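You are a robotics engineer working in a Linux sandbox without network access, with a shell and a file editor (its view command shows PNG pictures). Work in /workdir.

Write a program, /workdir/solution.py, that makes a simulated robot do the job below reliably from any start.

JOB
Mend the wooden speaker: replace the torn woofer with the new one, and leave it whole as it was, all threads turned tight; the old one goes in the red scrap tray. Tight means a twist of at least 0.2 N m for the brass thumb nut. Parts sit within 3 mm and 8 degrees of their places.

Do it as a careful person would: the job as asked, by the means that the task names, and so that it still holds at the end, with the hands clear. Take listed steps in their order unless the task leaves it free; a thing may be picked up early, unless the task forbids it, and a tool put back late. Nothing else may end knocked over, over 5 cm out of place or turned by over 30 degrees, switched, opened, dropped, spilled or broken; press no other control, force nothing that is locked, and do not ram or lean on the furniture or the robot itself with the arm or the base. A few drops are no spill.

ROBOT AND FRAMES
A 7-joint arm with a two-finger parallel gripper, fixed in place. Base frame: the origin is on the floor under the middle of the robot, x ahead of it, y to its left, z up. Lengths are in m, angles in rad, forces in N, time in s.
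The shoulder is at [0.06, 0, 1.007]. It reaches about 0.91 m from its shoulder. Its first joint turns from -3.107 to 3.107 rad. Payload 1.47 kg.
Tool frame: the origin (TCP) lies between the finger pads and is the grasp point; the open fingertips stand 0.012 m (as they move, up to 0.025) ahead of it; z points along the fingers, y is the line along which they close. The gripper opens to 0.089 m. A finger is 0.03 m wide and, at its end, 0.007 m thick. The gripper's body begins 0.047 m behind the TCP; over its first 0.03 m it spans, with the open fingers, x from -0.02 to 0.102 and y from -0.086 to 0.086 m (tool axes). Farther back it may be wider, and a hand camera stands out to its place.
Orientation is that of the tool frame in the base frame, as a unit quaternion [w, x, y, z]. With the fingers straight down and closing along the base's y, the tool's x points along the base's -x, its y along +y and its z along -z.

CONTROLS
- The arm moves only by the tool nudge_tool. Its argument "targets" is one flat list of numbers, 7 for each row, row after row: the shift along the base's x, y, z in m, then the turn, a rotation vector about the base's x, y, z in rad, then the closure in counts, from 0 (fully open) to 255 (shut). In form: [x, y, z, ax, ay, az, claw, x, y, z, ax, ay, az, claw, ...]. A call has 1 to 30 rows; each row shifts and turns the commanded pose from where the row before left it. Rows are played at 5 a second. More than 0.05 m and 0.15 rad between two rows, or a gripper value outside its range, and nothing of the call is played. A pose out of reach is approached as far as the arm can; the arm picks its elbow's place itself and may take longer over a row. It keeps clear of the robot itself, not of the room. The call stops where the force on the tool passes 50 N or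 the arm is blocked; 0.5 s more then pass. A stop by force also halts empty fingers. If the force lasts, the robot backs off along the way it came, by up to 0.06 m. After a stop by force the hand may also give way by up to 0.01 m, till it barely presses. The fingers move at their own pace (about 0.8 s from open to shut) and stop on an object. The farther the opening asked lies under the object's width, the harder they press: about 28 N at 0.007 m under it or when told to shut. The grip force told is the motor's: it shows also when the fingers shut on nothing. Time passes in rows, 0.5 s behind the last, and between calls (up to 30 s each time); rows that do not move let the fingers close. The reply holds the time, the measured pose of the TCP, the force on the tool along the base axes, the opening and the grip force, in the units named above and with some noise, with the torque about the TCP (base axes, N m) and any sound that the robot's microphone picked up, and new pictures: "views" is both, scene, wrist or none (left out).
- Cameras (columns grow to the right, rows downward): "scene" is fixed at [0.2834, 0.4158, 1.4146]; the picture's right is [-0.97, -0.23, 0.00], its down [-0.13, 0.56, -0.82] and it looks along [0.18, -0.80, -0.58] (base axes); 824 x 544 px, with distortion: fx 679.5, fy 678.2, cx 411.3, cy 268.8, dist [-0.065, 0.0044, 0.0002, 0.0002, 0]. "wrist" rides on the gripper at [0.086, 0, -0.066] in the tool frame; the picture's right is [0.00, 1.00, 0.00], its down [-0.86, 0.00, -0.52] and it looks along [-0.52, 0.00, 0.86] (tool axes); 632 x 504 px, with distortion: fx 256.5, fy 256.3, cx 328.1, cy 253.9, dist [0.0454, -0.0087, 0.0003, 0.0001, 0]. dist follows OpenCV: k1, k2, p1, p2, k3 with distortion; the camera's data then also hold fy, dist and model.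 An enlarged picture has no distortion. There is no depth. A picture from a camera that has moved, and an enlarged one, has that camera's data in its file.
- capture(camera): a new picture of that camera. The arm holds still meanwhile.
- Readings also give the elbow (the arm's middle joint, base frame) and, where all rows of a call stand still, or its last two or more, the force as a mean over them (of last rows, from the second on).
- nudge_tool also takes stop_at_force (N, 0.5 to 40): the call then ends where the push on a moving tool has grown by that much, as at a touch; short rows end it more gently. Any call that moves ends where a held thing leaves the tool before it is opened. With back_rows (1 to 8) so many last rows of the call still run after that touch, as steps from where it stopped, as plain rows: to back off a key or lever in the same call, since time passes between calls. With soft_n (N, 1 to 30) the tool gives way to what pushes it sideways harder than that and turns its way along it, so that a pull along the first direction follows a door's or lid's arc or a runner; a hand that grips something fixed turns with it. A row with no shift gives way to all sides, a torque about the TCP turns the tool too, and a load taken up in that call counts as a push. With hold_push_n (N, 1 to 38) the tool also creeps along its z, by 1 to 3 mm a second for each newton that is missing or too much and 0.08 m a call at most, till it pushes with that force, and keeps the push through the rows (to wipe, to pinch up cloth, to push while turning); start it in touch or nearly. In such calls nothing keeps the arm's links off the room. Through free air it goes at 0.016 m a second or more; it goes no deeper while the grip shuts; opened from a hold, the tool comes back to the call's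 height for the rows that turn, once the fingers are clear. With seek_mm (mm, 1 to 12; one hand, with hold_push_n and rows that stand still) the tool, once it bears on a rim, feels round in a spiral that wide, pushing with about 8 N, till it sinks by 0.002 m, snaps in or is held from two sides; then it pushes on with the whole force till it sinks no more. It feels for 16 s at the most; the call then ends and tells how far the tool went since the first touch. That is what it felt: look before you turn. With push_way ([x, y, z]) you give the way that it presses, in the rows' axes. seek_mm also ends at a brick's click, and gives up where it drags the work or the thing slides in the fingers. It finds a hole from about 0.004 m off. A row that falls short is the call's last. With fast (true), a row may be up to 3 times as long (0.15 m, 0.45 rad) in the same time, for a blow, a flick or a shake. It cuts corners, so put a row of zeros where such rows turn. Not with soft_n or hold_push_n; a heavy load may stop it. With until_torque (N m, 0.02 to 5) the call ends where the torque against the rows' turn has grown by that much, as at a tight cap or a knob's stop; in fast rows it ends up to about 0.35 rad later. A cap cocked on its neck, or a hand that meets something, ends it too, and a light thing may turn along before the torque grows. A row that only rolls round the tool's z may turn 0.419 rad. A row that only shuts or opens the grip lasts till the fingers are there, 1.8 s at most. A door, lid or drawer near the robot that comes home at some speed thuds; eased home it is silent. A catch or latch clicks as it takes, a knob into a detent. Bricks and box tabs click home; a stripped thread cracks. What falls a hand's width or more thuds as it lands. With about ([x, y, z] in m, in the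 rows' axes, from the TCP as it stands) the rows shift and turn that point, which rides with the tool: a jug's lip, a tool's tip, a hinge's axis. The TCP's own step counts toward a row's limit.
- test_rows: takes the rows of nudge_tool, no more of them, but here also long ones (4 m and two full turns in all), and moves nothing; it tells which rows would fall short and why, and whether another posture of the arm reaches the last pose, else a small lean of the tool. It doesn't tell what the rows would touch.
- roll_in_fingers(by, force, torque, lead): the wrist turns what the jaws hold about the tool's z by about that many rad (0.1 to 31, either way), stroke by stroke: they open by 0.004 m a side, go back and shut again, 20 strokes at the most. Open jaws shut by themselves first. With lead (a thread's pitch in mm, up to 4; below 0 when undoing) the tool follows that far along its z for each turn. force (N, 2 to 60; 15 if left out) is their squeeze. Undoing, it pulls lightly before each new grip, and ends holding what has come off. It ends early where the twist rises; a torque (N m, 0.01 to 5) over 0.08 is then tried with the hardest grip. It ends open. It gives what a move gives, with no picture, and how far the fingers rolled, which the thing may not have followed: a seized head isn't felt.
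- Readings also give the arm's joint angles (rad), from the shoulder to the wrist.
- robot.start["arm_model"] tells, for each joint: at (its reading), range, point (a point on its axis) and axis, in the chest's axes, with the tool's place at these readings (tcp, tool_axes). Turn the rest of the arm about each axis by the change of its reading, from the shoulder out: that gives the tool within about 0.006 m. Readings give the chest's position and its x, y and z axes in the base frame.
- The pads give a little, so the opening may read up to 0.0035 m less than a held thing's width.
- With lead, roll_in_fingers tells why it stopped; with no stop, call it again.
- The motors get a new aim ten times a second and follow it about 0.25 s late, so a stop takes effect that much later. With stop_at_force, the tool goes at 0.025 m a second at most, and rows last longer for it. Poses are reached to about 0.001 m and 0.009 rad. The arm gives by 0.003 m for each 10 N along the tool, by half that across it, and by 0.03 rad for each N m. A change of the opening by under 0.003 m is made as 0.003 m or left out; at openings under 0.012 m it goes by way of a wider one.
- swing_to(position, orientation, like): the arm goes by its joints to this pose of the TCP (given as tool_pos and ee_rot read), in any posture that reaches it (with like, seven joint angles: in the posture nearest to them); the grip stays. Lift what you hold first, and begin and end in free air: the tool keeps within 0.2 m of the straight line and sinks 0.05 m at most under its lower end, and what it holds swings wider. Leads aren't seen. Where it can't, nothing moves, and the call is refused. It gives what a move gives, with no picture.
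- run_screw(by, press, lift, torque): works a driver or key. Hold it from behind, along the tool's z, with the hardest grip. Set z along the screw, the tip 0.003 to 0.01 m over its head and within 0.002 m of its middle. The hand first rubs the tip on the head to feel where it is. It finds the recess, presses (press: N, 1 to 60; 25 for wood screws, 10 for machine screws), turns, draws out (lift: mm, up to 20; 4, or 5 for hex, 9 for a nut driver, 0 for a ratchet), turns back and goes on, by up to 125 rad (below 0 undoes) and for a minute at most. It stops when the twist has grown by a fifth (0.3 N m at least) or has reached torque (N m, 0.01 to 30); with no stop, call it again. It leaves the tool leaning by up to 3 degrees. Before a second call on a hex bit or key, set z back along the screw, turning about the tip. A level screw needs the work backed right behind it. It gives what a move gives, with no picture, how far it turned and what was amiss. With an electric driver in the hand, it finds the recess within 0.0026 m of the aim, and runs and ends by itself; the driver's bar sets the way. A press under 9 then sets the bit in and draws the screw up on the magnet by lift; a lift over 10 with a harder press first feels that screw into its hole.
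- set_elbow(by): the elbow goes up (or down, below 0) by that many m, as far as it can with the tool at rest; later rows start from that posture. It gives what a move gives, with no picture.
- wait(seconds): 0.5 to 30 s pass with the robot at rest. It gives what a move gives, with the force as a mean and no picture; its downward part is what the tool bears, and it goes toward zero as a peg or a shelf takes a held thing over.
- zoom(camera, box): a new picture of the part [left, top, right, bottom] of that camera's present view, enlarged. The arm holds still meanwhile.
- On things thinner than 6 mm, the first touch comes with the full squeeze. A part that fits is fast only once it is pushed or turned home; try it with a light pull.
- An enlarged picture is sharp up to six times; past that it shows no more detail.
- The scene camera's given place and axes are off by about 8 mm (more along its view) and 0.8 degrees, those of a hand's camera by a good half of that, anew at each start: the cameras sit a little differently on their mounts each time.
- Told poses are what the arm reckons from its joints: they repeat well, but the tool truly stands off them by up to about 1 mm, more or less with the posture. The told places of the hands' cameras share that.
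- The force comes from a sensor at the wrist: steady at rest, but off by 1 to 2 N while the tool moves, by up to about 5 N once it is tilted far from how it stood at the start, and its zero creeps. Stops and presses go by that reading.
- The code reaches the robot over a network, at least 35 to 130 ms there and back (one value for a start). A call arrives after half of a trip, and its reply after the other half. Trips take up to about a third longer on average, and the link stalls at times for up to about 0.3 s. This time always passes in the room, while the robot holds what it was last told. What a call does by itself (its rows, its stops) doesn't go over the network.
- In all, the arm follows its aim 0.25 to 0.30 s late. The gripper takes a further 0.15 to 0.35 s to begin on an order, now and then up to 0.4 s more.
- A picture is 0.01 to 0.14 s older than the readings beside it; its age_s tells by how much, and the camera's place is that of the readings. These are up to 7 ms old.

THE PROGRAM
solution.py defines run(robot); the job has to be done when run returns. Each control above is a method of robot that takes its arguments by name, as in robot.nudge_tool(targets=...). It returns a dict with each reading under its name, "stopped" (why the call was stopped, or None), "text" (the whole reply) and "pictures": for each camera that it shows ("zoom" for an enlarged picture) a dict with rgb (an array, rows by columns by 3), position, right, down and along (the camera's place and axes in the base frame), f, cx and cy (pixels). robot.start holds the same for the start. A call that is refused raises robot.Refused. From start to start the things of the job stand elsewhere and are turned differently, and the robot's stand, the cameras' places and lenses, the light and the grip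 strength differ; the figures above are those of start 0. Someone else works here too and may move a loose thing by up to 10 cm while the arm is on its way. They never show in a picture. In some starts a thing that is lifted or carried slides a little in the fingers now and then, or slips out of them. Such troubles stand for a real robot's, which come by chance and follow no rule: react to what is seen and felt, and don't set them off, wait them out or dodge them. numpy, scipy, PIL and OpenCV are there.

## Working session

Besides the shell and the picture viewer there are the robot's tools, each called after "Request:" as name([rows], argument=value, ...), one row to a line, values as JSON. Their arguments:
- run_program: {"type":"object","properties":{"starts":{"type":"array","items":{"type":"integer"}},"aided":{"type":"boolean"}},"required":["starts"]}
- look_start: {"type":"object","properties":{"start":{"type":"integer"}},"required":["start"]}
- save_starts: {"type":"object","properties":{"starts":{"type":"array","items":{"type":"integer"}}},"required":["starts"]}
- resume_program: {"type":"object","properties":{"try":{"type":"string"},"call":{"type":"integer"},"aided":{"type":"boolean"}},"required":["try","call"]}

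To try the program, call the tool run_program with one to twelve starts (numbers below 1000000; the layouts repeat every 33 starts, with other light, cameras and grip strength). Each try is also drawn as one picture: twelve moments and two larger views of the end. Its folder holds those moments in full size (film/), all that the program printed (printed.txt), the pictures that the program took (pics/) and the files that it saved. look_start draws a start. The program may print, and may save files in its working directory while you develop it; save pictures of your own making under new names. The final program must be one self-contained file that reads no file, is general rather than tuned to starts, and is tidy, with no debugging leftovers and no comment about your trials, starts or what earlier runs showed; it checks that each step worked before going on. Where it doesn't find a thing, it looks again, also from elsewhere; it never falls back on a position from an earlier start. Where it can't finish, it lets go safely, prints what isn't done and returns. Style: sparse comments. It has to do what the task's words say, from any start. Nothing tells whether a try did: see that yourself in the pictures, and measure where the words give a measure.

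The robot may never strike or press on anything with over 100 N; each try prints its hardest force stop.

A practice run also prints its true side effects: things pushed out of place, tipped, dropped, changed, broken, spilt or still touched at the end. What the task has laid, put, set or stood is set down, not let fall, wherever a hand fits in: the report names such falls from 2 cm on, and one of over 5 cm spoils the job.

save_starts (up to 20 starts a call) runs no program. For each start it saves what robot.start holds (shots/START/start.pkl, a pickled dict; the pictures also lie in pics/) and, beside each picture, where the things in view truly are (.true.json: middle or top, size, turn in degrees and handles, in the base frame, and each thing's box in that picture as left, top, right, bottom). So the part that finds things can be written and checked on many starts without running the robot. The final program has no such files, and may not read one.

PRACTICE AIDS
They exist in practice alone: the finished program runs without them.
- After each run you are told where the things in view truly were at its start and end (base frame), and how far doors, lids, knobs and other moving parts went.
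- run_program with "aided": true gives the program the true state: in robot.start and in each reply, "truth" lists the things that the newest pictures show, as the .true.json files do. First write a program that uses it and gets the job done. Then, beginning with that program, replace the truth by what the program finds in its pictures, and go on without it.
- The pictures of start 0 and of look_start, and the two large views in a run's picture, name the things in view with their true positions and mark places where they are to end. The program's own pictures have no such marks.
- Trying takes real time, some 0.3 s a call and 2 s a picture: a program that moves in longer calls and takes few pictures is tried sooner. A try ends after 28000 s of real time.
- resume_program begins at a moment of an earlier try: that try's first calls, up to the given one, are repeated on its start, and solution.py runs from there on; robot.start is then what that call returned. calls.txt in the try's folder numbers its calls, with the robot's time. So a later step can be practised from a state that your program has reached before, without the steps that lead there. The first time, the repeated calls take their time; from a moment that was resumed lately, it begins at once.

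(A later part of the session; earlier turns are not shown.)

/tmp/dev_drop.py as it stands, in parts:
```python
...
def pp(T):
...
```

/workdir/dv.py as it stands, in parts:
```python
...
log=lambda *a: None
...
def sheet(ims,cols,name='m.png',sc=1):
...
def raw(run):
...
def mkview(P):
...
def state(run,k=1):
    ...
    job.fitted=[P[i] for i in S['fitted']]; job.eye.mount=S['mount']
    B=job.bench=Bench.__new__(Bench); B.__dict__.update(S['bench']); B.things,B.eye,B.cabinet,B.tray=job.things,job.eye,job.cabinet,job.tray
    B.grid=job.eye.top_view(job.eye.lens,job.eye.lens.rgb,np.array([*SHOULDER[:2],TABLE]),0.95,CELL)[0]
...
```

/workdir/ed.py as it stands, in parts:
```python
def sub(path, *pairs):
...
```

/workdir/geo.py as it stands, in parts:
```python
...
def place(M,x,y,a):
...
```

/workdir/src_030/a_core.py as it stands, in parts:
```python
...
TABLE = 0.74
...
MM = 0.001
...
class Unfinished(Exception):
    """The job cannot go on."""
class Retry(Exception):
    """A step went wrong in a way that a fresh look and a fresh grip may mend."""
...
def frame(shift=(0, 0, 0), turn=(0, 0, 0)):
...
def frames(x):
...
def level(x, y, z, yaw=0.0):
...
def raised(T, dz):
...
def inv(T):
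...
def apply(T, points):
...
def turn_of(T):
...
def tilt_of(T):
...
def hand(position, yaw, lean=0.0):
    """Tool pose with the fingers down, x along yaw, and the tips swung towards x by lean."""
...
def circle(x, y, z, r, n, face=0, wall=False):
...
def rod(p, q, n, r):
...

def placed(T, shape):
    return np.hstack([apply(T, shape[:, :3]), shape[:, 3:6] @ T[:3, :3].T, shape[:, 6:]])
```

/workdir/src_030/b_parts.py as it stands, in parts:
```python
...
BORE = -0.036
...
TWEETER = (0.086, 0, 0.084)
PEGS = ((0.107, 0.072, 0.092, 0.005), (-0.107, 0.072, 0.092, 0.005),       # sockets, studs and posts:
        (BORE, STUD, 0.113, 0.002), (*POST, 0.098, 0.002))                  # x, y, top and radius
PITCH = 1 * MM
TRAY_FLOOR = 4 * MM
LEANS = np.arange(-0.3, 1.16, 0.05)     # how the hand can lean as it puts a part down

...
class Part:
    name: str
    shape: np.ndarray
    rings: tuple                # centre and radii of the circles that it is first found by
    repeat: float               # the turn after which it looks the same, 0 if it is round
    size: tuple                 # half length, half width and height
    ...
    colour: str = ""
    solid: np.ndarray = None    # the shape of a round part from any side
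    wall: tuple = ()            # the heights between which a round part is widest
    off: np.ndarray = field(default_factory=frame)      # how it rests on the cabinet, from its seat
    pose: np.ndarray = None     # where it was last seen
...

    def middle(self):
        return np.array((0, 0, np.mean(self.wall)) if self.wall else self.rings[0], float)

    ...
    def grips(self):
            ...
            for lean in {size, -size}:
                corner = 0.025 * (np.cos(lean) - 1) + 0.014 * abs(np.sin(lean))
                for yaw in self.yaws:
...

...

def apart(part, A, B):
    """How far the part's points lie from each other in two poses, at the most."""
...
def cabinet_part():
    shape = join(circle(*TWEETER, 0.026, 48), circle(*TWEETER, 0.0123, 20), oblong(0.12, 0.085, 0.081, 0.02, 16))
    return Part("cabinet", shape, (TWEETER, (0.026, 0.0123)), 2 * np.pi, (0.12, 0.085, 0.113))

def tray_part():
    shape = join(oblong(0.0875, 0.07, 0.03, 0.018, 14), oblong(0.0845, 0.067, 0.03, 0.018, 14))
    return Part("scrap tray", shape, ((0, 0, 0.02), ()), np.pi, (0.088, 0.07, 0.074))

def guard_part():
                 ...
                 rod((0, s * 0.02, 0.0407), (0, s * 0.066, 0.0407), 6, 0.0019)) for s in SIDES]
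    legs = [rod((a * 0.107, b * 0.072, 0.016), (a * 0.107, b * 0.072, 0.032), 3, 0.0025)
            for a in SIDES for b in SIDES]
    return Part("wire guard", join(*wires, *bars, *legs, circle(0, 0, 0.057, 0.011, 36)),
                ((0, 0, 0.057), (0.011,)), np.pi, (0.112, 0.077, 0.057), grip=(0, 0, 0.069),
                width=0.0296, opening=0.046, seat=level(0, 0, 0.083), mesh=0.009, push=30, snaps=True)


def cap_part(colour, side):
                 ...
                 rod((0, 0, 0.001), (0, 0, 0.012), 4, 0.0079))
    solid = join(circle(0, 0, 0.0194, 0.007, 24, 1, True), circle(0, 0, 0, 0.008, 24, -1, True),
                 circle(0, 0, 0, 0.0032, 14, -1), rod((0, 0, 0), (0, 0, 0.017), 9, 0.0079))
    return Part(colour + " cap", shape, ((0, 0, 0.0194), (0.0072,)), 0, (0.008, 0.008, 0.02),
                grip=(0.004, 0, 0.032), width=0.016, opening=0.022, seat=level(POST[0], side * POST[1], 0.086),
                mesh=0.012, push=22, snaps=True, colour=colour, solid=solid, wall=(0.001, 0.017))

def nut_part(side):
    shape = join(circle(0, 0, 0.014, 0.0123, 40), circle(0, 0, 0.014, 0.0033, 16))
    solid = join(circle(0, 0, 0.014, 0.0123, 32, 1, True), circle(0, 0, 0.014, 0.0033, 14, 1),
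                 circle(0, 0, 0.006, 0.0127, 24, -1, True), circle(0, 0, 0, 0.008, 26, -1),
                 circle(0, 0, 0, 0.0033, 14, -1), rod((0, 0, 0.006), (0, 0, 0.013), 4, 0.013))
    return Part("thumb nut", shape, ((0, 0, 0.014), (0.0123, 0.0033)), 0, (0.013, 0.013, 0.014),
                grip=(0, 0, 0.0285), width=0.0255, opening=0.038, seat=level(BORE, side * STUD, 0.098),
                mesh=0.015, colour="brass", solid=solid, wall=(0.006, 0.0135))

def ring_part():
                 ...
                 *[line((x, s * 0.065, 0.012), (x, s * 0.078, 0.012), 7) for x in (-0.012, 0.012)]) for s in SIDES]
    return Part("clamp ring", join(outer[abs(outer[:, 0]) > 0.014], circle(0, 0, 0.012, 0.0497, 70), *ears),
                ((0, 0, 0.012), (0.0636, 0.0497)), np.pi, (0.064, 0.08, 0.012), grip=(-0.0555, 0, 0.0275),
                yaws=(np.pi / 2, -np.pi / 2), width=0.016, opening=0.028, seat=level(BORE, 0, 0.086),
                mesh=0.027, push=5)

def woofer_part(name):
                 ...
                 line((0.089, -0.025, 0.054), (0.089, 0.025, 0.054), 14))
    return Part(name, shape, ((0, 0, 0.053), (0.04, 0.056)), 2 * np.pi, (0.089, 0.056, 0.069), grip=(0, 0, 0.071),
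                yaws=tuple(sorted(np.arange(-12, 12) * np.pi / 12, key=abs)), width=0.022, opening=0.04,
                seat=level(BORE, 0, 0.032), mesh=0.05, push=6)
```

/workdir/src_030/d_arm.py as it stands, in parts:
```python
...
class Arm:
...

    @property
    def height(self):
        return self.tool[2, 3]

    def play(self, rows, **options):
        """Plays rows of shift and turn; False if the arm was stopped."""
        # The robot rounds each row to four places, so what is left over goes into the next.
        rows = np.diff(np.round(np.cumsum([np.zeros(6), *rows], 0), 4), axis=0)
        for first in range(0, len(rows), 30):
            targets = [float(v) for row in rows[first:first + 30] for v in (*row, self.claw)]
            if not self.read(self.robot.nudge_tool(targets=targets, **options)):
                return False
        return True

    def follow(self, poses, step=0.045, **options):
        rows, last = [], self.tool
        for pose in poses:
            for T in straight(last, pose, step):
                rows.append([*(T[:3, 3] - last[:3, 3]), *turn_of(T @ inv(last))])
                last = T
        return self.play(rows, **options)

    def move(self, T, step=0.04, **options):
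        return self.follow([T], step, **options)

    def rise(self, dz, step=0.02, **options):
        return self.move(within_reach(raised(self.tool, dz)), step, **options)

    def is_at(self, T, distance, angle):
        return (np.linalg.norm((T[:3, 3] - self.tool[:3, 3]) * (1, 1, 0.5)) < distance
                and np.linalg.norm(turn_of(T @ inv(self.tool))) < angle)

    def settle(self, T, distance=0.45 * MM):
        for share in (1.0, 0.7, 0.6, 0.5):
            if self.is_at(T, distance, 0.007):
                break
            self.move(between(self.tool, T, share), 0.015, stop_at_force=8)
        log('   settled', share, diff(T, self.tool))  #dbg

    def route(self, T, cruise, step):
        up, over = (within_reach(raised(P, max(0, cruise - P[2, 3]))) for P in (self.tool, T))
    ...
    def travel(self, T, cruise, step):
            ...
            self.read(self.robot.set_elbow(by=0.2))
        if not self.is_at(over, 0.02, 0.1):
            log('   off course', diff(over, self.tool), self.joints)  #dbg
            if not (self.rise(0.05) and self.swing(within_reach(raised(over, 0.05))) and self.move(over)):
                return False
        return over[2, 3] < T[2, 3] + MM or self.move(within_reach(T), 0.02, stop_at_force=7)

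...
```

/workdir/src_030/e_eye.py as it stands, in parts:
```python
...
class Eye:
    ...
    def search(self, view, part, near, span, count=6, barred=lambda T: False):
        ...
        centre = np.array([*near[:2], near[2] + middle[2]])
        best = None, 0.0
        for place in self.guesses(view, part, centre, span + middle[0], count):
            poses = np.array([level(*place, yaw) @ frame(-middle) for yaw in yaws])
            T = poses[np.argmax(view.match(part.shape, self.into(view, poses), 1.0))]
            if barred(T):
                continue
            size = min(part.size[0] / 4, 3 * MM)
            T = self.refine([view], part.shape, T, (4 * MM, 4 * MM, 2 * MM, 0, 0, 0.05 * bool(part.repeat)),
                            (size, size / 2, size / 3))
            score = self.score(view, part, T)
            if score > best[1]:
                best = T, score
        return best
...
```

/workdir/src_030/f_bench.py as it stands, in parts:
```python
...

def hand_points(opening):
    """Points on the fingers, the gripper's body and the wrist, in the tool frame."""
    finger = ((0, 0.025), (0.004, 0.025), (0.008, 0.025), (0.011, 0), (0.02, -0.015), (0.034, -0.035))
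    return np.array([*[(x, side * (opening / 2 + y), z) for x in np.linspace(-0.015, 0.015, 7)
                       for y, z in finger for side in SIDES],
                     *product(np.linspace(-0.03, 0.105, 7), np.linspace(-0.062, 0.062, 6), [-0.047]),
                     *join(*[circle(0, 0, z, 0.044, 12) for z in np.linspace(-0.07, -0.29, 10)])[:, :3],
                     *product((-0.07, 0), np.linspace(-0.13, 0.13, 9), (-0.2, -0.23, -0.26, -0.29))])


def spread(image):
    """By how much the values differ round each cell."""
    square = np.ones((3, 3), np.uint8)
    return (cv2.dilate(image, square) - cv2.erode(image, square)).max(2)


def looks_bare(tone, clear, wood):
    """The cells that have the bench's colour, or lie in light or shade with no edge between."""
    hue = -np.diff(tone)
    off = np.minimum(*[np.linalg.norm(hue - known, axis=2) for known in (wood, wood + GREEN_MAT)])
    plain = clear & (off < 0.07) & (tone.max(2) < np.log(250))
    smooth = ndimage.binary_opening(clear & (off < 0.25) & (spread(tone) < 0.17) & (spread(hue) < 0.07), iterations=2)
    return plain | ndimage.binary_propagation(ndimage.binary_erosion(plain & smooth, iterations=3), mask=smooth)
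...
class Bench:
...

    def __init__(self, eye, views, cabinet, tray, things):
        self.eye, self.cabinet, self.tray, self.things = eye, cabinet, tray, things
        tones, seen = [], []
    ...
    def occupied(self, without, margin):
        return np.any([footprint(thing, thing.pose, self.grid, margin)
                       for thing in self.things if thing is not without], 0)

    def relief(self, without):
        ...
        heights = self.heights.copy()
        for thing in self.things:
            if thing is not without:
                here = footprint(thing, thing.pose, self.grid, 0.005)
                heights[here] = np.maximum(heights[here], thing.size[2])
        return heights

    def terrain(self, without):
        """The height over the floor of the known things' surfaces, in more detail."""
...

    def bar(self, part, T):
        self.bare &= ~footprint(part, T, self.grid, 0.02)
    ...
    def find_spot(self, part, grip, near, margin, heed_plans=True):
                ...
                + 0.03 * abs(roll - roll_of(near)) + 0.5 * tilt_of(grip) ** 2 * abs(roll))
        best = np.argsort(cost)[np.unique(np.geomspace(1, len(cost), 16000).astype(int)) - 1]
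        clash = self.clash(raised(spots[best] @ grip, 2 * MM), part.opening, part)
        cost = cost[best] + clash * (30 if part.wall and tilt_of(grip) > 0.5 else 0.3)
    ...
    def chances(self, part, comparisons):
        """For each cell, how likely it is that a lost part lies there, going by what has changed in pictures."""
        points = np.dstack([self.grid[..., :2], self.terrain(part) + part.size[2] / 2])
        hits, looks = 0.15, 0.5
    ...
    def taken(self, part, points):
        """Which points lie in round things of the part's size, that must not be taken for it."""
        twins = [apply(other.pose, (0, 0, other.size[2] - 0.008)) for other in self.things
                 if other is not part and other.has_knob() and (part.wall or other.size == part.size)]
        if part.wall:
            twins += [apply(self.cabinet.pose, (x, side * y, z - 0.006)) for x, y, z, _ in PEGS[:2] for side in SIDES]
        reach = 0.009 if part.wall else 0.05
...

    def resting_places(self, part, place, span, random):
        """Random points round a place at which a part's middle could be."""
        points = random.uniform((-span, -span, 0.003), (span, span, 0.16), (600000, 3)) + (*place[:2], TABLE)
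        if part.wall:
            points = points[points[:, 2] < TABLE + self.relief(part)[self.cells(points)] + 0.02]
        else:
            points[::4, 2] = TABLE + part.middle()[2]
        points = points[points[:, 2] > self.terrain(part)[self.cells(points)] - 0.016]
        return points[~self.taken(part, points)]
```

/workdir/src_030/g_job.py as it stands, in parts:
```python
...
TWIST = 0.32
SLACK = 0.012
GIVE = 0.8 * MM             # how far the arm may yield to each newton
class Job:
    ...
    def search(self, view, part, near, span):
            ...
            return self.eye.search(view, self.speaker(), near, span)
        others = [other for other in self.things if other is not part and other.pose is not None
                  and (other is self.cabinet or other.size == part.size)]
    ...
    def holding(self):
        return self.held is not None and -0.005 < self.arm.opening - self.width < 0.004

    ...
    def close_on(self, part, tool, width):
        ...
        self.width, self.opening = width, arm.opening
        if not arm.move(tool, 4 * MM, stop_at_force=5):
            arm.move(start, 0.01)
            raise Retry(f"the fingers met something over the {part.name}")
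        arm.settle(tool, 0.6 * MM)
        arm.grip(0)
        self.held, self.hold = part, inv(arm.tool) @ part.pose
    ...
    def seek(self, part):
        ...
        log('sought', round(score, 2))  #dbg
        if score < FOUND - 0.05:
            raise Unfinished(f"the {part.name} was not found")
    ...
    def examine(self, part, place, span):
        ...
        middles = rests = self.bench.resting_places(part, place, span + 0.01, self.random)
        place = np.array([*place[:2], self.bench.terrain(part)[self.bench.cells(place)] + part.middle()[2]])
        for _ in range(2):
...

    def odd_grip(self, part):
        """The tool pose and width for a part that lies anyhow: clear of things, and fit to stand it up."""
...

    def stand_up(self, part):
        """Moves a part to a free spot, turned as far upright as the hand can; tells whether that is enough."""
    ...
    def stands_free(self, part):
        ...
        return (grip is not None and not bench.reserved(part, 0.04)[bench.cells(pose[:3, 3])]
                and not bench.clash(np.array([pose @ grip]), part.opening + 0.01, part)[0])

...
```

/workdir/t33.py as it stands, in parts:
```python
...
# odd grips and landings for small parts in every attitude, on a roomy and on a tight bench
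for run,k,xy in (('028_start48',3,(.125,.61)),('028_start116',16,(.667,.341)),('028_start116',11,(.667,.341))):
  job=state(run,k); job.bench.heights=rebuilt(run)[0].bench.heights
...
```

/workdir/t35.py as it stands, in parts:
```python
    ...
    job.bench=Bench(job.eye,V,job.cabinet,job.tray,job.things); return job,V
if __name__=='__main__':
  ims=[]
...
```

```bash
cd /workdir && sed -i 's/\(part\|held\|self\)\.wall\b/\1.small/g; s/\.solid\b/.sides/g' src/[e-g]_*.py && python - <<'EOF'
from ed import sub
sub('src/a_core.py',
("""def placed(T, shape):
    return np.hstack([apply(T, shape[:, :3]), shape[:, 3:6] @ T[:3, :3].T, shape[:, 6:]])
""","""def placed(T, shape):
    return np.hstack([apply(T, shape[:, :3]), shape[:, 3:6] @ T[:3, :3].T, shape[:, 6:]])


# ---------------------------------------------------------------- bodies
# A body is a list of upright blocks. A block with a wall is hollow; with a slope, its top sinks inwards.

def block(a, b, low, high, at=(0, 0), corner=0.0, wall=1.0, slope=0.0):
    return at, (a - corner, b - corner), corner, wall, low, high, slope


def drum(r, low, high, at=(0, 0), **details):
    return block(r, r, low, high, at, r, **details)


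def distance(body, points):
    \"\"\"From each point to a body; below 0 inside it.\"\"\"
    least, z = np.inf, points[:, 2]
    for at, core, corner, wall, low, high, slope in body:
        x, y = (abs(points[:, :2] - at) - core).T
        out = np.hypot(np.maximum(x, 0), np.maximum(y, 0)) + np.minimum(np.maximum(x, y), 0) - corner
        over = (z - high - slope * np.minimum(out, 0)) / np.hypot(1, slope)
        least = np.minimum(least, np.max([out, -out - wall, low - z, over], 0))
    return least
"""))
s=open('src/b_parts.py').read()
a=s.index("    def middle(self):"); b=s.index("def apart(")
s=s[:a]+'''    @property
    def small(self):
        return not self.repeat

    def middle(self):
        return np.array((0, 0, np.mean(self.wall)) if self.small else self.rings[0], float)

    def has_knob(self):
        return abs(self.grip[0]) < self.width

    def alike(self, T):
        """The poses in which it looks as it does at T."""
        return [T @ level(0, 0, 0, yaw) for yaw in np.arange(0, 6.28, self.repeat or np.pi / 12)]

    def least_turned(self, T, old):
        return min(self.alike(T), key=lambda P: np.linalg.norm(turn_of(P @ inv(old))))

    def grips(self):
        """Tool poses in the part's frame; the hand leans only as far as it has to."""
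        for size in np.arange(0, 1.1 if self.name.endswith("woofer") else 0.45, 0.05):
            for lean in {size, -size}:
                corner = 0.025 * (np.cos(lean) - 1) + 0.014 * abs(np.sin(lean))
                for yaw in self.yaws:
                    yield level(*self.grip, yaw) @ hand((-0.014 * np.sin(lean), 0, corner), 0, lean)

    def odd_grips(self, choices):
        """For rows of numbers from -1 to 1: tool poses in the part's frame, the widths that they grip,
        and how far from the pads' edges they do."""
        yaw, lean, height, aside, depth, kind = choices.T
        zero, ends = 0 * yaw, self.small & (kind > 0.5)
        height = np.where(ends, self.size[2] / 2, np.interp(height, (-1, 1), self.wall))
        lean = np.interp(lean, (-1, 1), (-np.pi, np.pi) if self.small else (-0.4, LEANS[-1]))
        aside, depth = 0.014 * aside, 0.008 + 0.007 * depth
        facing = self.yaws[0] + np.pi * (kind > 0) * (not self.small)
        grips = (frames(np.c_[zero, zero, height, zero, zero, np.pi * yaw])
                 @ frames(np.c_[zero + self.grip[0] * (not self.has_knob()), zero, zero, zero, zero, facing])
                 @ frames(np.c_[zero, zero, zero, np.pi + np.pi / 2 * ends * np.sign(kind - 0.75), zero, zero])
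                 @ frames(np.c_[zero, zero, zero, zero, lean, zero])
                 @ frames(np.c_[aside, zero, depth - FINGER, zero, zero, zero]))
        return grips, np.where(ends, self.size[2], self.width), np.minimum(depth, 0.015 - abs(aside)) + 0.003 * ends

    def landings(self, grips):
        """For each lean and grip: the point of the bench under the part, from the TCP, and a price
        for letting go of it askew or aloft."""
        poses = np.array([hand((0, 0, 0), 0, lean) for lean in LEANS])[:, None] @ inv(grips)
        points = self.sides[::2, :3] if self.small else np.zeros((1, 3))
        foot = (poses[..., 2, :3] @ points.T).min(-1) + poses[..., 2, 3]
        fall = np.maximum(foot + (FINGER * np.cos(LEANS) + 0.015 * abs(np.sin(LEANS)))[:, None], 0)
        under = poses[..., :3, :3] @ self.middle() + poses[..., :3, 3]
        under[..., 2] = foot - fall
        askew = np.arccos(np.clip(poses[..., 2, 2], -1, 1))
        return under, 3 * askew + 2 * (askew > 0.45) + 400 * fall + 0.2 * abs(LEANS)[:, None]


'''+s[b:]
open('src/b_parts.py','w').write(s)
sub('src/b_parts.py',
("""PEGS = ((0.107, 0.072, 0.092, 0.005), (-0.107, 0.072, 0.092, 0.005),       # sockets, studs and posts:
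        (BORE, STUD, 0.113, 0.002), (*POST, 0.098, 0.002))                  # x, y, top and radius
""","""SOCKETS = list(product((0.107, -0.107), (0.072, -0.072)))
"""),
("""LEANS = np""","""FINGER = 0.025              # from the TCP to the tips of the nearly shut fingers
LEANS = np"""),
("""    shape: np.ndarray
    rings""","""    shape: np.ndarray
    body: list
    rings"""),
("""    solid: np.ndarray = None    # the shape of a round part from any side
    wall: tuple = ()            # the heights between which a round part is widest
""","""    sides: np.ndarray = None    # the shape of a small part from any side
    wall: tuple = ()            # the heights between which it can be gripped
"""),
("the turn after which it looks the same, 0 if it is round","the turn after which it looks the same; 0 for the small, round parts"),
("0.025 * (np.cos(lean) - 1)","FINGER * (np.cos(lean) - 1)"),
("""    return Part("cabinet", shape, (TWEETER""","""    body = [block(0.12, 0.085, -1, 0.082, wall=0.037), drum(0.085, -1, 0.082, (BORE, 0), wall=0.038),
            block(0.054, 0.085, -1, 0.082, (0.066, 0)), drum(0.026, 0, 0.084, TWEETER[:2]),
            drum(0.0123, 0, 0.086, TWEETER[:2], slope=-0.6), *[drum(0.0065, 0, 0.092, at) for at in SOCKETS],
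            *[drum(0.003, 0, top, (x, s * y)) for x, y, top in ((BORE, STUD, 0.113), (*POST, 0.098)) for s in SIDES]]
    return Part("cabinet", shape, body, (TWEETER"""),
("""    return Part("scrap tray", shape, (""","""    body = [block(0.0875, 0.07, -1, 0.03, corner=0.012, wall=0.005), block(0.085, 0.067, -1, TRAY_FLOOR)]
    return Part("scrap tray", shape, body, ("""),
("""    legs = [rod((a * 0.107, b * 0.072, 0.016), (a * 0.107, b * 0.072, 0.032), 3, 0.0025)
            for a in SIDES for b in SIDES]
    return Part("wire guard", join(*wires, *bars, *legs, circle(0, 0, 0.057, 0.011, 36)),
                ((0, 0, 0.057), (0.011,)), np.pi, (0.112, 0.077, 0.057), grip=(0, 0, 0.069),
                width=0.0296, opening=0.046, seat=level(0, 0, 0.083), mesh=0.009, push=30, snaps=True)
""","""    legs = [rod((*at, 0.016), (*at, 0.032), 3, 0.0025) for at in SOCKETS]
    body = [block(0.11, 0.075, 0.038, 0.043), drum(0.0148, 0.04, 0.057), *[drum(0.003, 0, 0.04, at) for at in SOCKETS]]
    return Part("wire guard", join(*wires, *bars, *legs, circle(0, 0, 0.057, 0.011, 36)), body,
                ((0, 0, 0.057), (0.011,)), np.pi, (0.112, 0.077, 0.057), grip=(0, 0, 0.069), width=0.0296,
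                opening=0.046, seat=level(0, 0, 0.083), mesh=0.009, push=30, snaps=True, wall=(0.045, 0.054))
"""),
("""    solid = join(circle(0, 0, 0.0194""","""    sides = join(circle(0, 0, 0.0194"""),
("""    return Part(colour + " cap", shape, ((0, 0, 0.0194), (0.0072,)), 0, (0.008, 0.008, 0.02),
""","""    return Part(colour + " cap", shape, [drum(0.008, 0, 0.0194)], ((0, 0, 0.0194), (0.0072,)), 0, (0.008, 0.008, 0.02),
"""),
("colour=colour, solid=solid","colour=colour, sides=sides"),
("""    solid = join(circle(0, 0, 0.014""","""    sides = join(circle(0, 0, 0.014"""),
("""    return Part("thumb nut", shape, (""","""    body = [drum(0.013, 0.006, 0.014), drum(0.008, 0, 0.014)]
    return Part("thumb nut", shape, body, ("""),
('colour="brass", solid=solid','colour="brass", sides=sides'),
("""    return Part("clamp ring", join(outer[abs(outer[:, 0]) > 0.014], circle(0, 0, 0.012, 0.0497, 70), *ears),
""","""    body = [drum(0.0636, 0, 0.012, wall=0.014), *[block(0.012, 0.01, 0, 0.012, (0, s * 0.07)) for s in SIDES]]
    return Part("clamp ring", join(outer[abs(outer[:, 0]) > 0.014], circle(0, 0, 0.012, 0.0497, 70), *ears), body,
"""),
("mesh=0.027, push=5)","mesh=0.027, push=5, wall=(0.001, 0.011))"),
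("""    return Part(name, shape, ((0, 0, 0.053), (0.04, 0.056)), 2 * np.pi, (0.089, 0.056, 0.069), grip=(0, 0, 0.071),
                yaws=tuple(sorted(np.arange(-12, 12) * np.pi / 12, key=abs)), width=0.022, opening=0.04,
                seat=level(BORE, 0, 0.032), mesh=0.05, push=6)""","""    body = [drum(0.042, 0, 0.0538, slope=0.77), drum(0.056, 0.05, 0.055, wall=0.015),
            block(0.018, 0.027, 0.05, 0.054, (0.071, 0)), drum(0.011, 0, 0.062, slope=-0.65)]
    return Part(name, shape, body, ((0, 0, 0.053), (0.04, 0.056)), 2 * np.pi, (0.089, 0.056, 0.069),
                grip=(0, 0, 0.071), yaws=tuple(sorted(np.arange(-12, 12) * np.pi / 12, key=abs)), width=0.022,
                opening=0.04, seat=level(BORE, 0, 0.032), mesh=0.05, push=6, wall=(0.04, 0.058))"""))
EOF
cat > t36.py <<'EOF'
from dv import *
def overlay(v,eye,things):
    im=v.rgb.copy()
    for p in things:
        for at,core,corner,wall,low,high,slope in p.body:
            for inset in [0]+([wall] if wall<1 else [])+([corner*.7] if slope else []):
              for z in {high-slope*inset, max(low,0)} if not inset else [high-slope*inset]:
                a=np.linspace(0,2*np.pi,80); r=corner-inset
                c=np.array(core)+min(r,0)
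                P=np.c_[at[0]+np.sign(np.cos(a))*c[0]+max(r,0)*np.cos(a),at[1]+np.sign(np.sin(a))*c[1]+max(r,0)*np.sin(a),z+0*a]
                u=v.pixels(apply(eye.into(v,p.pose),P))
                if u.min()>-999 and z>0.06*(p.name=='cabinet'): cv2.polylines(im,[np.int32(u*16)],True,(0,255,0),1,cv2.LINE_AA,4)
                elif u.min()>-999 and p.name!='cabinet': cv2.polylines(im,[np.int32(u*16)],True,(255,0,255),1,cv2.LINE_AA,4)
    return im
run='030_start60'; R=raw(run); ims=[]
for k,c,names in ((10,502,'cabinet new'),(10,508,'cabinet new'),(2,80,'wire'),(8,None,'new'),(8,-1,'scrap torn')):
    job=state(run,k); 
    if c is None or c<0:
        L=[l for l in open(f'runs/{run}/log.txt') if ('locate new' if c is None else 'locate torn') in l]; c=int(L[0].split()[0])-1
    if names=='wire': c=int([l for l in open(f'runs/{run}/log.txt') if 'last look wire' in l][0].split()[0]); job=state(run,1)
    v=mkview(min(R,key=lambda P:abs(P['call']-c)))
    ims.append(overlay(v,job.eye,[p for p in job.things if p.name.split()[0] in names]))
R=raw('030_start62'); job=state('030_start62',9); v=mkview(min(R,key=lambda P:abs(P['call']-423))); ims.append(overlay(v,job.eye,[job.cabinet,job.woofer,job.torn,job.tray]))
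sheet(ims,3,sc=.9)
EOF
python t36.py
```

```text
(no output)
```

View /workdir/m.png

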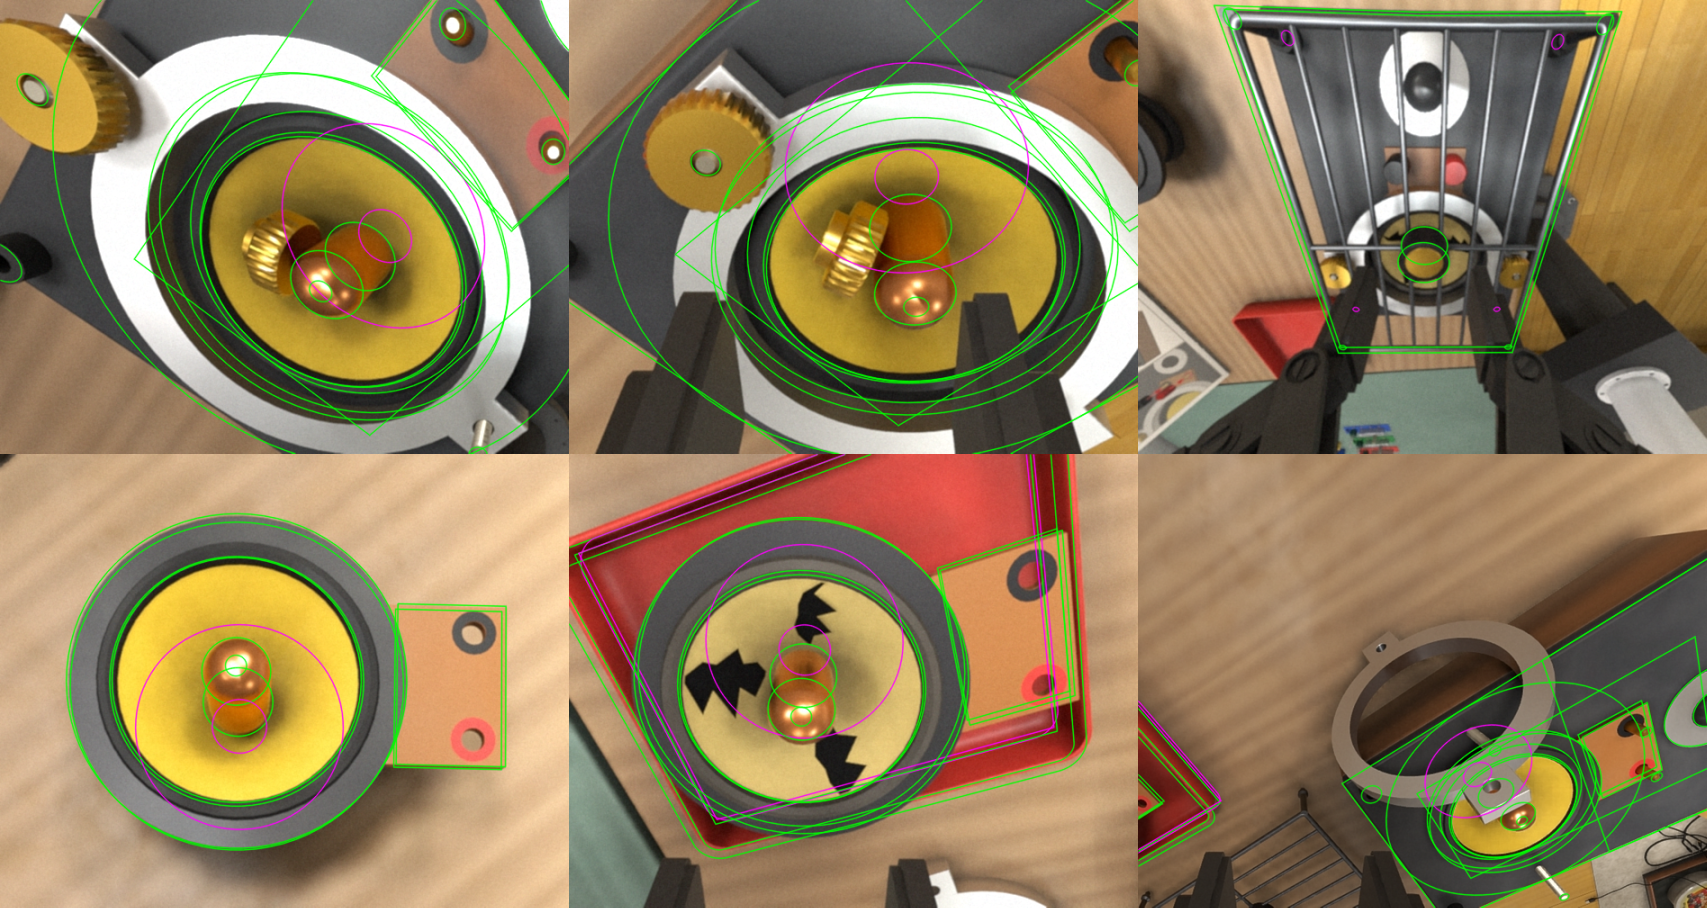

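```bash
cd /workdir && python - <<'EOF'
from ed import sub
s=open('src/f_bench.py').read()
a=s.index("def hand_points(opening):"); b=s.index("def spread(image):")
s=s[:a]+'''def hand_points(opening):
    """Points on the fingers, the gripper's body and the wrist, in the tool frame."""
    heights = (0.025, 0.019, 0.012, 0.004, -0.005, -0.015, -0.025, -0.035)
    thickness = np.interp(heights, (-0.035, -0.015, 0, 0.025), (0.034, 0.02, 0.011, 0.0075))
    return np.array([*[(x, side * (opening / 2 + y), z) for x in np.linspace(-0.015, 0.015, 5)
                       for z, outer in zip(heights, thickness) for y in (0, outer) for side in SIDES],
                     *product(np.linspace(-0.024, 0.102, 8), np.linspace(-0.06, 0.06, 8), [-0.047]),
                     *join(*[circle(0, 0, z, 0.042, 12) for z in np.linspace(-0.07, -0.29, 10)])[:, :3],
                     *product((-0.07, 0), np.linspace(-0.13, 0.13, 9), (-0.2, -0.23, -0.26, -0.29))])


def room(points, things):
    """How far points are from the bench and from these things, up to 0.03; below 0 inside them."""
    least = np.minimum(points[..., 2] - TABLE, 0.03)
    for thing in things:
        low, high = apply(thing.pose, (0, 0, thing.size[2] / 2)) + np.outer((-1, 1), [0.03 + np.hypot(*thing.size[:2])])
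        near = np.all([(points[..., k] > low[k]) & (points[..., k] < high[k]) for k in range(3)], 0)
        least[near] = np.minimum(least[near], distance(thing.body, apply(inv(thing.pose), points[near])))
    return least


'''+s[b:]
a=s.index("    def terrain(self, without):"); b=s.index("    def bar(self, part, T):")
s=s[:a]+'''    def besides(self, part):
        return [thing for thing in self.things if thing is not part]

    def terrain(self, points, without):
        """The height of the known things' surfaces at these places."""
        columns = points[..., None, :] * (1, 1, 0) + np.outer(TABLE + np.arange(0, 0.14, 0.005), (0, 0, 1))
        return (columns[..., 2] * (room(columns, self.besides(without)) < 2 * MM)).max(-1)

    def clash(self, tools, opening, things):
        """For each tool pose: about how many mm the hand is too near these things, plus a price for unknown ones."""
        local = hand_points(opening)
        points = np.float32(local @ np.swapaxes(tools[:, :3, :3], 1, 2) + tools[:, None, :3, 3])
        short = np.where(local[:, 2] > -0.04, MM, 7 * MM) - room(points, things)
        unknown = TABLE + self.heights[self.cells(points)] > np.maximum(points[..., 2], TABLE + MM)
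        return np.logaddexp(0, short.max(1) / MM) + 2 * unknown.any(1) + 10 * unknown.mean(1)

'''+s[b:]
a=s.index("    def resting_places(")
s=s[:a]+'''    def resting_places(self, part, place, span, random):
        """Random points round a place at which a part's middle could be."""
        points = random.uniform((-span, -span, 0.003), (span, span, 0.16), (600000, 3)) + (*place[:2], TABLE)
        if not part.small:
            points[::4, 2] = TABLE + part.middle()[2]
            return points[(room(points, self.besides(part)) > -0.016) & ~self.taken(part, points)]
        free = room(points, self.besides(part))
        on_clutter = points[:, 2] < TABLE + self.heights[self.cells(points)] + 0.01
        return points[((free < 0.0155) | on_clutter) & (free > -2 * MM) & ~self.taken(part, points)]
'''
open('src/f_bench.py','w').write(s)
sub('src/f_bench.py',
("""        for thing in self.things:
            if thing is not without:
                here = footprint(thing, thing.pose, self.grid, 0.005)
                heights[here] = np.maximum(heights[here], thing.size[2])
""","""        for thing in self.besides(without):
            here = footprint(thing, thing.pose, self.grid, 0.005)
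            heights[here] = np.maximum(heights[here], thing.size[2])
"""),
("""        return np.any([footprint(thing, thing.pose, self.grid, margin)
                       for thing in self.things if thing is not without], 0)
""","""        return np.any([footprint(thing, thing.pose, self.grid, margin) for thing in self.besides(without)], 0)
"""),
("""for thing in self.things
                       if thing is not without and thing.spot is not None] +""","""for thing in self.besides(without)
                       if thing.spot is not None] +"""),
("np.geomspace(1, len(cost), 16000)","np.geomspace(1, len(cost), 10000)"),
("self.clash(raised(spots[best] @ grip, 2 * MM), part.opening, part)","self.clash(raised(spots[best] @ grip, 5 * MM), part.opening, self.besides(part))"),
("self.terrain(part) + part.size[2] / 2","self.terrain(self.grid, part) + part.size[2] / 2"),
("""for other in self.things
                 if other is not part and other.has_knob()""","""for other in self.besides(part)
                 if other.has_knob()"""),
("""[apply(self.cabinet.pose, (x, side * y, z - 0.006)) for x, y, z, _ in PEGS[:2] for side in SIDES]""",
 """[apply(self.cabinet.pose, (*at, 0.086)) for at in SOCKETS]"""),
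("def __init__(self, eye, views, cabinet, tray, things):\n        self.eye, self.cabinet, self.tray, self.things = eye, cabinet, tray, things",
 "def __init__(self, eye, views, cabinet, tray, things):\n        self.eye, self.cabinet, self.things = eye, cabinet, things"))
s=open('src/g_job.py').read()
a=s.index("    def odd_grip(self, part):"); b=s.index("    def stand_up(self, part):")
s=s[:a]+'''    def rate_grips(self, part, choices):
        """Tool poses, widths and costs of grips on a part that lies anyhow: clear of things, and fit to stand it up."""
        grips, widths, bites = part.odd_grips(choices)
        tools, costs = part.pose @ grips, np.full(len(grips), np.inf)
        for width in set(widths):
            ok = (widths == width) & workable(tools, 0.04) & (tools[:, 2, 2] < -0.4)
            costs[ok] = (part.landings(grips[ok])[1].min(0) + tilt_of(tools[ok]) + 12 * np.exp(-bites[ok] / 0.003)
                         + 2 * self.bench.clash(tools[ok], width + SLACK, self.things)
                         + 2 * self.bench.clash(tools[ok], width, self.bench.besides(part)))
        for tried in self.tried:
            costs += 4 * (np.linalg.norm((tools - tried)[:, :3, :3], axis=(1, 2)) < 0.5)
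        return tools, widths, costs

    def odd_grip(self, part):
        choices = self.random.uniform(-1, 1, (20000, 6))
        for kept, spread in ((200, 0.1), (80, 0.06), (30, 0.03), (10, 0.015)):
            best = choices[np.argsort(self.rate_grips(part, choices)[2])[:kept]]
            steps = self.random.normal(0, spread, (3000 // kept, kept, 6)) * (0.5, 0.5, 4, 3, 3, 0)
            choices = np.clip(np.vstack([best, *(best + steps)]), -1, 1)
        tools, widths, costs = self.rate_grips(part, choices)
        best = np.argmin(costs)
        if costs[best] > 100:
            raise Unfinished(f"the {part.name} lies where the fingers cannot get at it")
        log('odd grip', pp(tools[best]), 'landing %.2f w %.4f bite %.1f cost %.1f' % (part.landings(inv(part.pose) @ tools[[best]])[1].min(), widths[best], part.odd_grips(choices[[best]])[2][0] * 1000, costs[best]), apply(inv(tools[best]) @ part.pose, part.middle()) * 1000, self.bench.clash(tools[[best]], widths[best] + SLACK, self.things), self.bench.clash(tools[[best]], widths[best], self.bench.besides(part)))  #dbg
        return tools[best], widths[best]

'''+s[b:]
open('src/g_job.py','w').write(s)
sub('src/g_job.py',
("self.bench.terrain(part)[self.bench.cells(place)] + part.middle()[2]","self.bench.terrain(place, part) + part.middle()[2]"),
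("not bench.clash(np.array([pose @ grip]), part.opening + 0.01, part)[0])","bench.clash(np.array([pose @ grip]), part.opening + 0.01, bench.besides(part))[0] < 0.5)"),
("if score < FOUND - 0.05:","if score < SEEN:"),
("return self.held is not None and -0.005 < self.arm.opening - self.width < 0.004",
 "return bool(self.held) and (-3 if self.held.small else -5) < (self.arm.opening - self.width) / MM < 4"),
("""        if not arm.move(tool, 4 * MM, stop_at_force=5):
            arm.move(start, 0.01)
            raise Retry(f"the fingers met something over the {part.name}")
        arm.settle(tool, 0.6 * MM)
""","""        if arm.move(tool, 4 * MM, stop_at_force=5):
            arm.settle(tool, 0.6 * MM)
        elif not arm.is_at(tool, 1.5 * MM, 0.03):
            arm.move(start, 0.01)
            raise Retry(f"the fingers met something over the {part.name}")
"""),
("""        others = [other for other in self.things if other is not part and other.pose is not None""",
 """        others = [other for other in self.things if other is not part and other.pose is not None"""),
("SLACK = 0.012","SLACK = 0.01"))
sub('src/e_eye.py',
("""        best = None, 0.0
        for label in np.flatnonzero(sizes[1:] > 0.008) + 1:
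            middle, (a, b), angle = cv2.minAreaRect(grid[labels == label][:, :2].astype(np.float32))
            if abs(max(a, b) - 2 * tray.size[0]) > 0.03 or abs(min(a, b) - 2 * tray.size[1]) > 0.03:
                continue
            T = level(*middle, TABLE, np.radians(angle + 90 * (b > a)))
            T = self.refine([view], tray.shape, T, (0.01, 0.01, 2 * MM, 0, 0, 0.1), (8 * MM, 4 * MM, 2 * MM))
            score = self.score(view, tray, T)
            if score > best[1]:
                best = T, score
        return best
""","""        poses = [] if tray.pose is None else [tray.pose]
        for label in np.flatnonzero(sizes[1:] > 0.008) + 1:
            middle, (a, b), angle = cv2.minAreaRect(grid[labels == label][:, :2].astype(np.float32))
            if abs(max(a, b) - 2 * tray.size[0]) < 0.03 and abs(min(a, b) - 2 * tray.size[1]) < 0.03:
                poses.append(level(*middle, TABLE, np.radians(angle + 90 * (b > a))))
        poses = [self.refine([view], tray.shape, T, (0.01, 0.01, 2 * MM, 0, 0, 0.1), (8 * MM, 4 * MM, 2 * MM))
                 for T in poses]
        return best_of((T, self.score(view, tray, T)) for T in poses)
"""))
sub('src/d_arm.py',
("""        if not self.is_at(over, 0.02, 0.1):
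            log('   off course', diff(over, self.tool), self.joints)  #dbg
            if not (self.rise(0.05) and self.swing(within_reach(raised(over, 0.05))) and self.move(over)):
                return False
""","""        # Near the shoulder the first and third joints can wind up against each other.
        if abs(self.joints[2]) > 1.2 or not self.is_at(over, 0.02, 0.1):
            log('   off course', diff(over, self.tool), self.joints)  #dbg
            self.rise(0.05)
            self.swing(within_reach(raised(over, 0.05)))
            log('   swung', diff(over, self.tool), self.joints)  #dbg
            if not (self.is_at(raised(over, 0.05), 0.05, 0.1) and self.move(over)):
                return False
"""))
EOF
sed -i "s/B.things,B.eye,B.cabinet,B.tray=job.things,job.eye,job.cabinet,job.tray/B.things,B.eye,B.cabinet=job.things,job.eye,job.cabinet/" dv.py
cat > t37.py <<'EOF'
from t35 import *
import dv
L=[]
def att(xyz,tilt,az): return level(*xyz,az)@frame(turn=(0,tilt,0))
def case(run,k,name,call=None):
    job=state(run,k); job.bench.heights=rebuilt(run)[0].bench.heights
    part={'red':job.caps[0],'black':job.caps[1],'nut0':job.nuts[0],'nut1':job.nuts[1],'ring':job.ring,'torn':job.torn,'guard':job.guard}[name]
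    if part in job.fitted: job.fitted.remove(part)
    return job,part
def report(tag,job,part):
    t0=time.time()
    try: tool,w=job.odd_grip(part)
    except Unfinished as e: print(tag,e); return
    B=job.bench; H=inv(tool)@part.pose
    under,price=part.landings(inv(H)[None])
    print(tag,'tilt %.2f roll %.2f w %.3f land %.1f'%(tilt_of(tool),roll_of(tool),w,price.min()),'mid',np.round(apply(H,part.middle())*1000,1),'clash %.1f %.1f'%(B.clash(tool[None],w+SLACK,job.things)[0],B.clash(tool[None],w,B.besides(part))[0]),'%.1fs'%(time.time()-t0),flush=True)
def toward(job,part,foot,tilt,sign=1):
    d=apply(job.cabinet.pose,(BORE,0,0))-foot; part.pose=att(foot,tilt,np.arctan2(sign*d[1],sign*d[0]))
if __name__=='__main__':
    job,p=case('030_start55',2,'red'); toward(job,p,np.array((.3274,.3664,.8134)),.28,-1); report('55 cone up out',job,p)
    toward(job,p,np.array((.3274,.3664,.8134)),.28,1); report('55 cone up in',job,p)
    job,p=case('030_start59',2,'red'); d=np.array((.643,.0665,.8217))-(.6484,.0705,.8278); p.pose=att((.6484,.0705,.8278),2.25,np.arctan2(d[1],d[0])); report('59 cone lying',job,p)
    job,p=case('030_start60',11,'nut1'); d=np.array((.6107,-.0232))-(.6147,-.0146); p.pose=att((.6147,-.0146,.8205),1.42,np.arctan2(d[1],d[0])); report('60 nut on edge',job,p)
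    job,p=case('030_start48',5,'nut1'); p.pose=att((.6788,.0891,.7541),np.pi,0); report('48 nut by wall down',job,p)
    p.pose=att((.6788,.0891,.74),0,0); report('48 nut by wall up',job,p)
    job,p=case('030_start116',16,'black'); p.pose=att((.5798,.5745,.748),np.pi/2,np.arctan2(.5668-.5745,.5846-.5798)); report('116 far cap',job,p)
    job,p=case('030_start62',9,'ring'); p.pose=level(.6451,.1262,.8132,np.radians(-41.5))@frame(turn=(-np.radians(66.5),0,0)); report('62 ring',job,p)
    job,p=case('030_start62',7,'torn'); p.pose=att((.5726,.1898,.7549),.51,1.7)@level(0,0,0,-1.7-.78); report('62 woofer',job,p)
    job,p=case('030_start60',1,'guard'); p.pose=att((.6082,.0094,.8035),.38,1.9)@level(0,0,0,-1.9-.6); report('60 guard',job,p)
    job,p=case('028_start48',3,'black')
    for part in (p,job.nuts[1]):
      if part in job.fitted: job.fitted.remove(part)
      old=part.pose; xy=(.5,.42)
      for name,T in (('up',level(*xy,TABLE)),('side',level(*xy,TABLE+part.size[0],1.)@frame(turn=(0,np.pi/2,0))@frame(-part.middle())),('down',level(*xy,TABLE+part.size[2])@frame(turn=(0,np.pi,0)))):
        part.pose=T; report('open '+part.name+name,job,part)
      part.pose=old
EOF
python t37.py
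```

```text
55 cone up out tilt 0.52 roll -1.90 w 0.016 land 0.2 mid [-9.7  0.  23.8] clash 0.4 0.4 8.0s
55 cone up in tilt 0.27 roll 1.24 w 0.016 land 0.0 mid [ 9.4  0.  27.3] clash 0.1 0.9 8.4s
59 cone lying tilt 0.41 roll -0.42 w 0.016 land 6.7 mid [-6.5  0.  24. ] clash 1.4 0.9 9.1s
60 nut on edge tilt 0.10 roll 1.94 w 0.025 land 0.8 mid [-13.5   0.   21.6] clash 0.8 0.5 10.1sTraceback (most recent call last):
  File "/workdir/t37.py", line 24, in <module>
    job,p=case('030_start48',5,'nut1'); p.pose=att((.6788,.0891,.7541),np.pi,0); report('48 nut by wall down',job,p)
          ~~~~^^^^^^^^^^^^^^^^^^^^^^^^
  File "/workdir/t37.py", line 6, in case
    job=state(run,k); job.bench.heights=rebuilt(run)[0].bench.heights
  File "/workdir/dv.py", line 51, in state
    S=pickle.load(open(f'/workdir/runs/{run}/state{k:02d}.pkl','rb'))
                  ~~~~^^^^^^^^^^^^^^^^^^^^^^^^^^^^^^^^^^^^^^^^^^^^^^
FileNotFoundError: [Errno 2] No such file or directory: '/workdir/runs/030_start48/state05.pkl'
```

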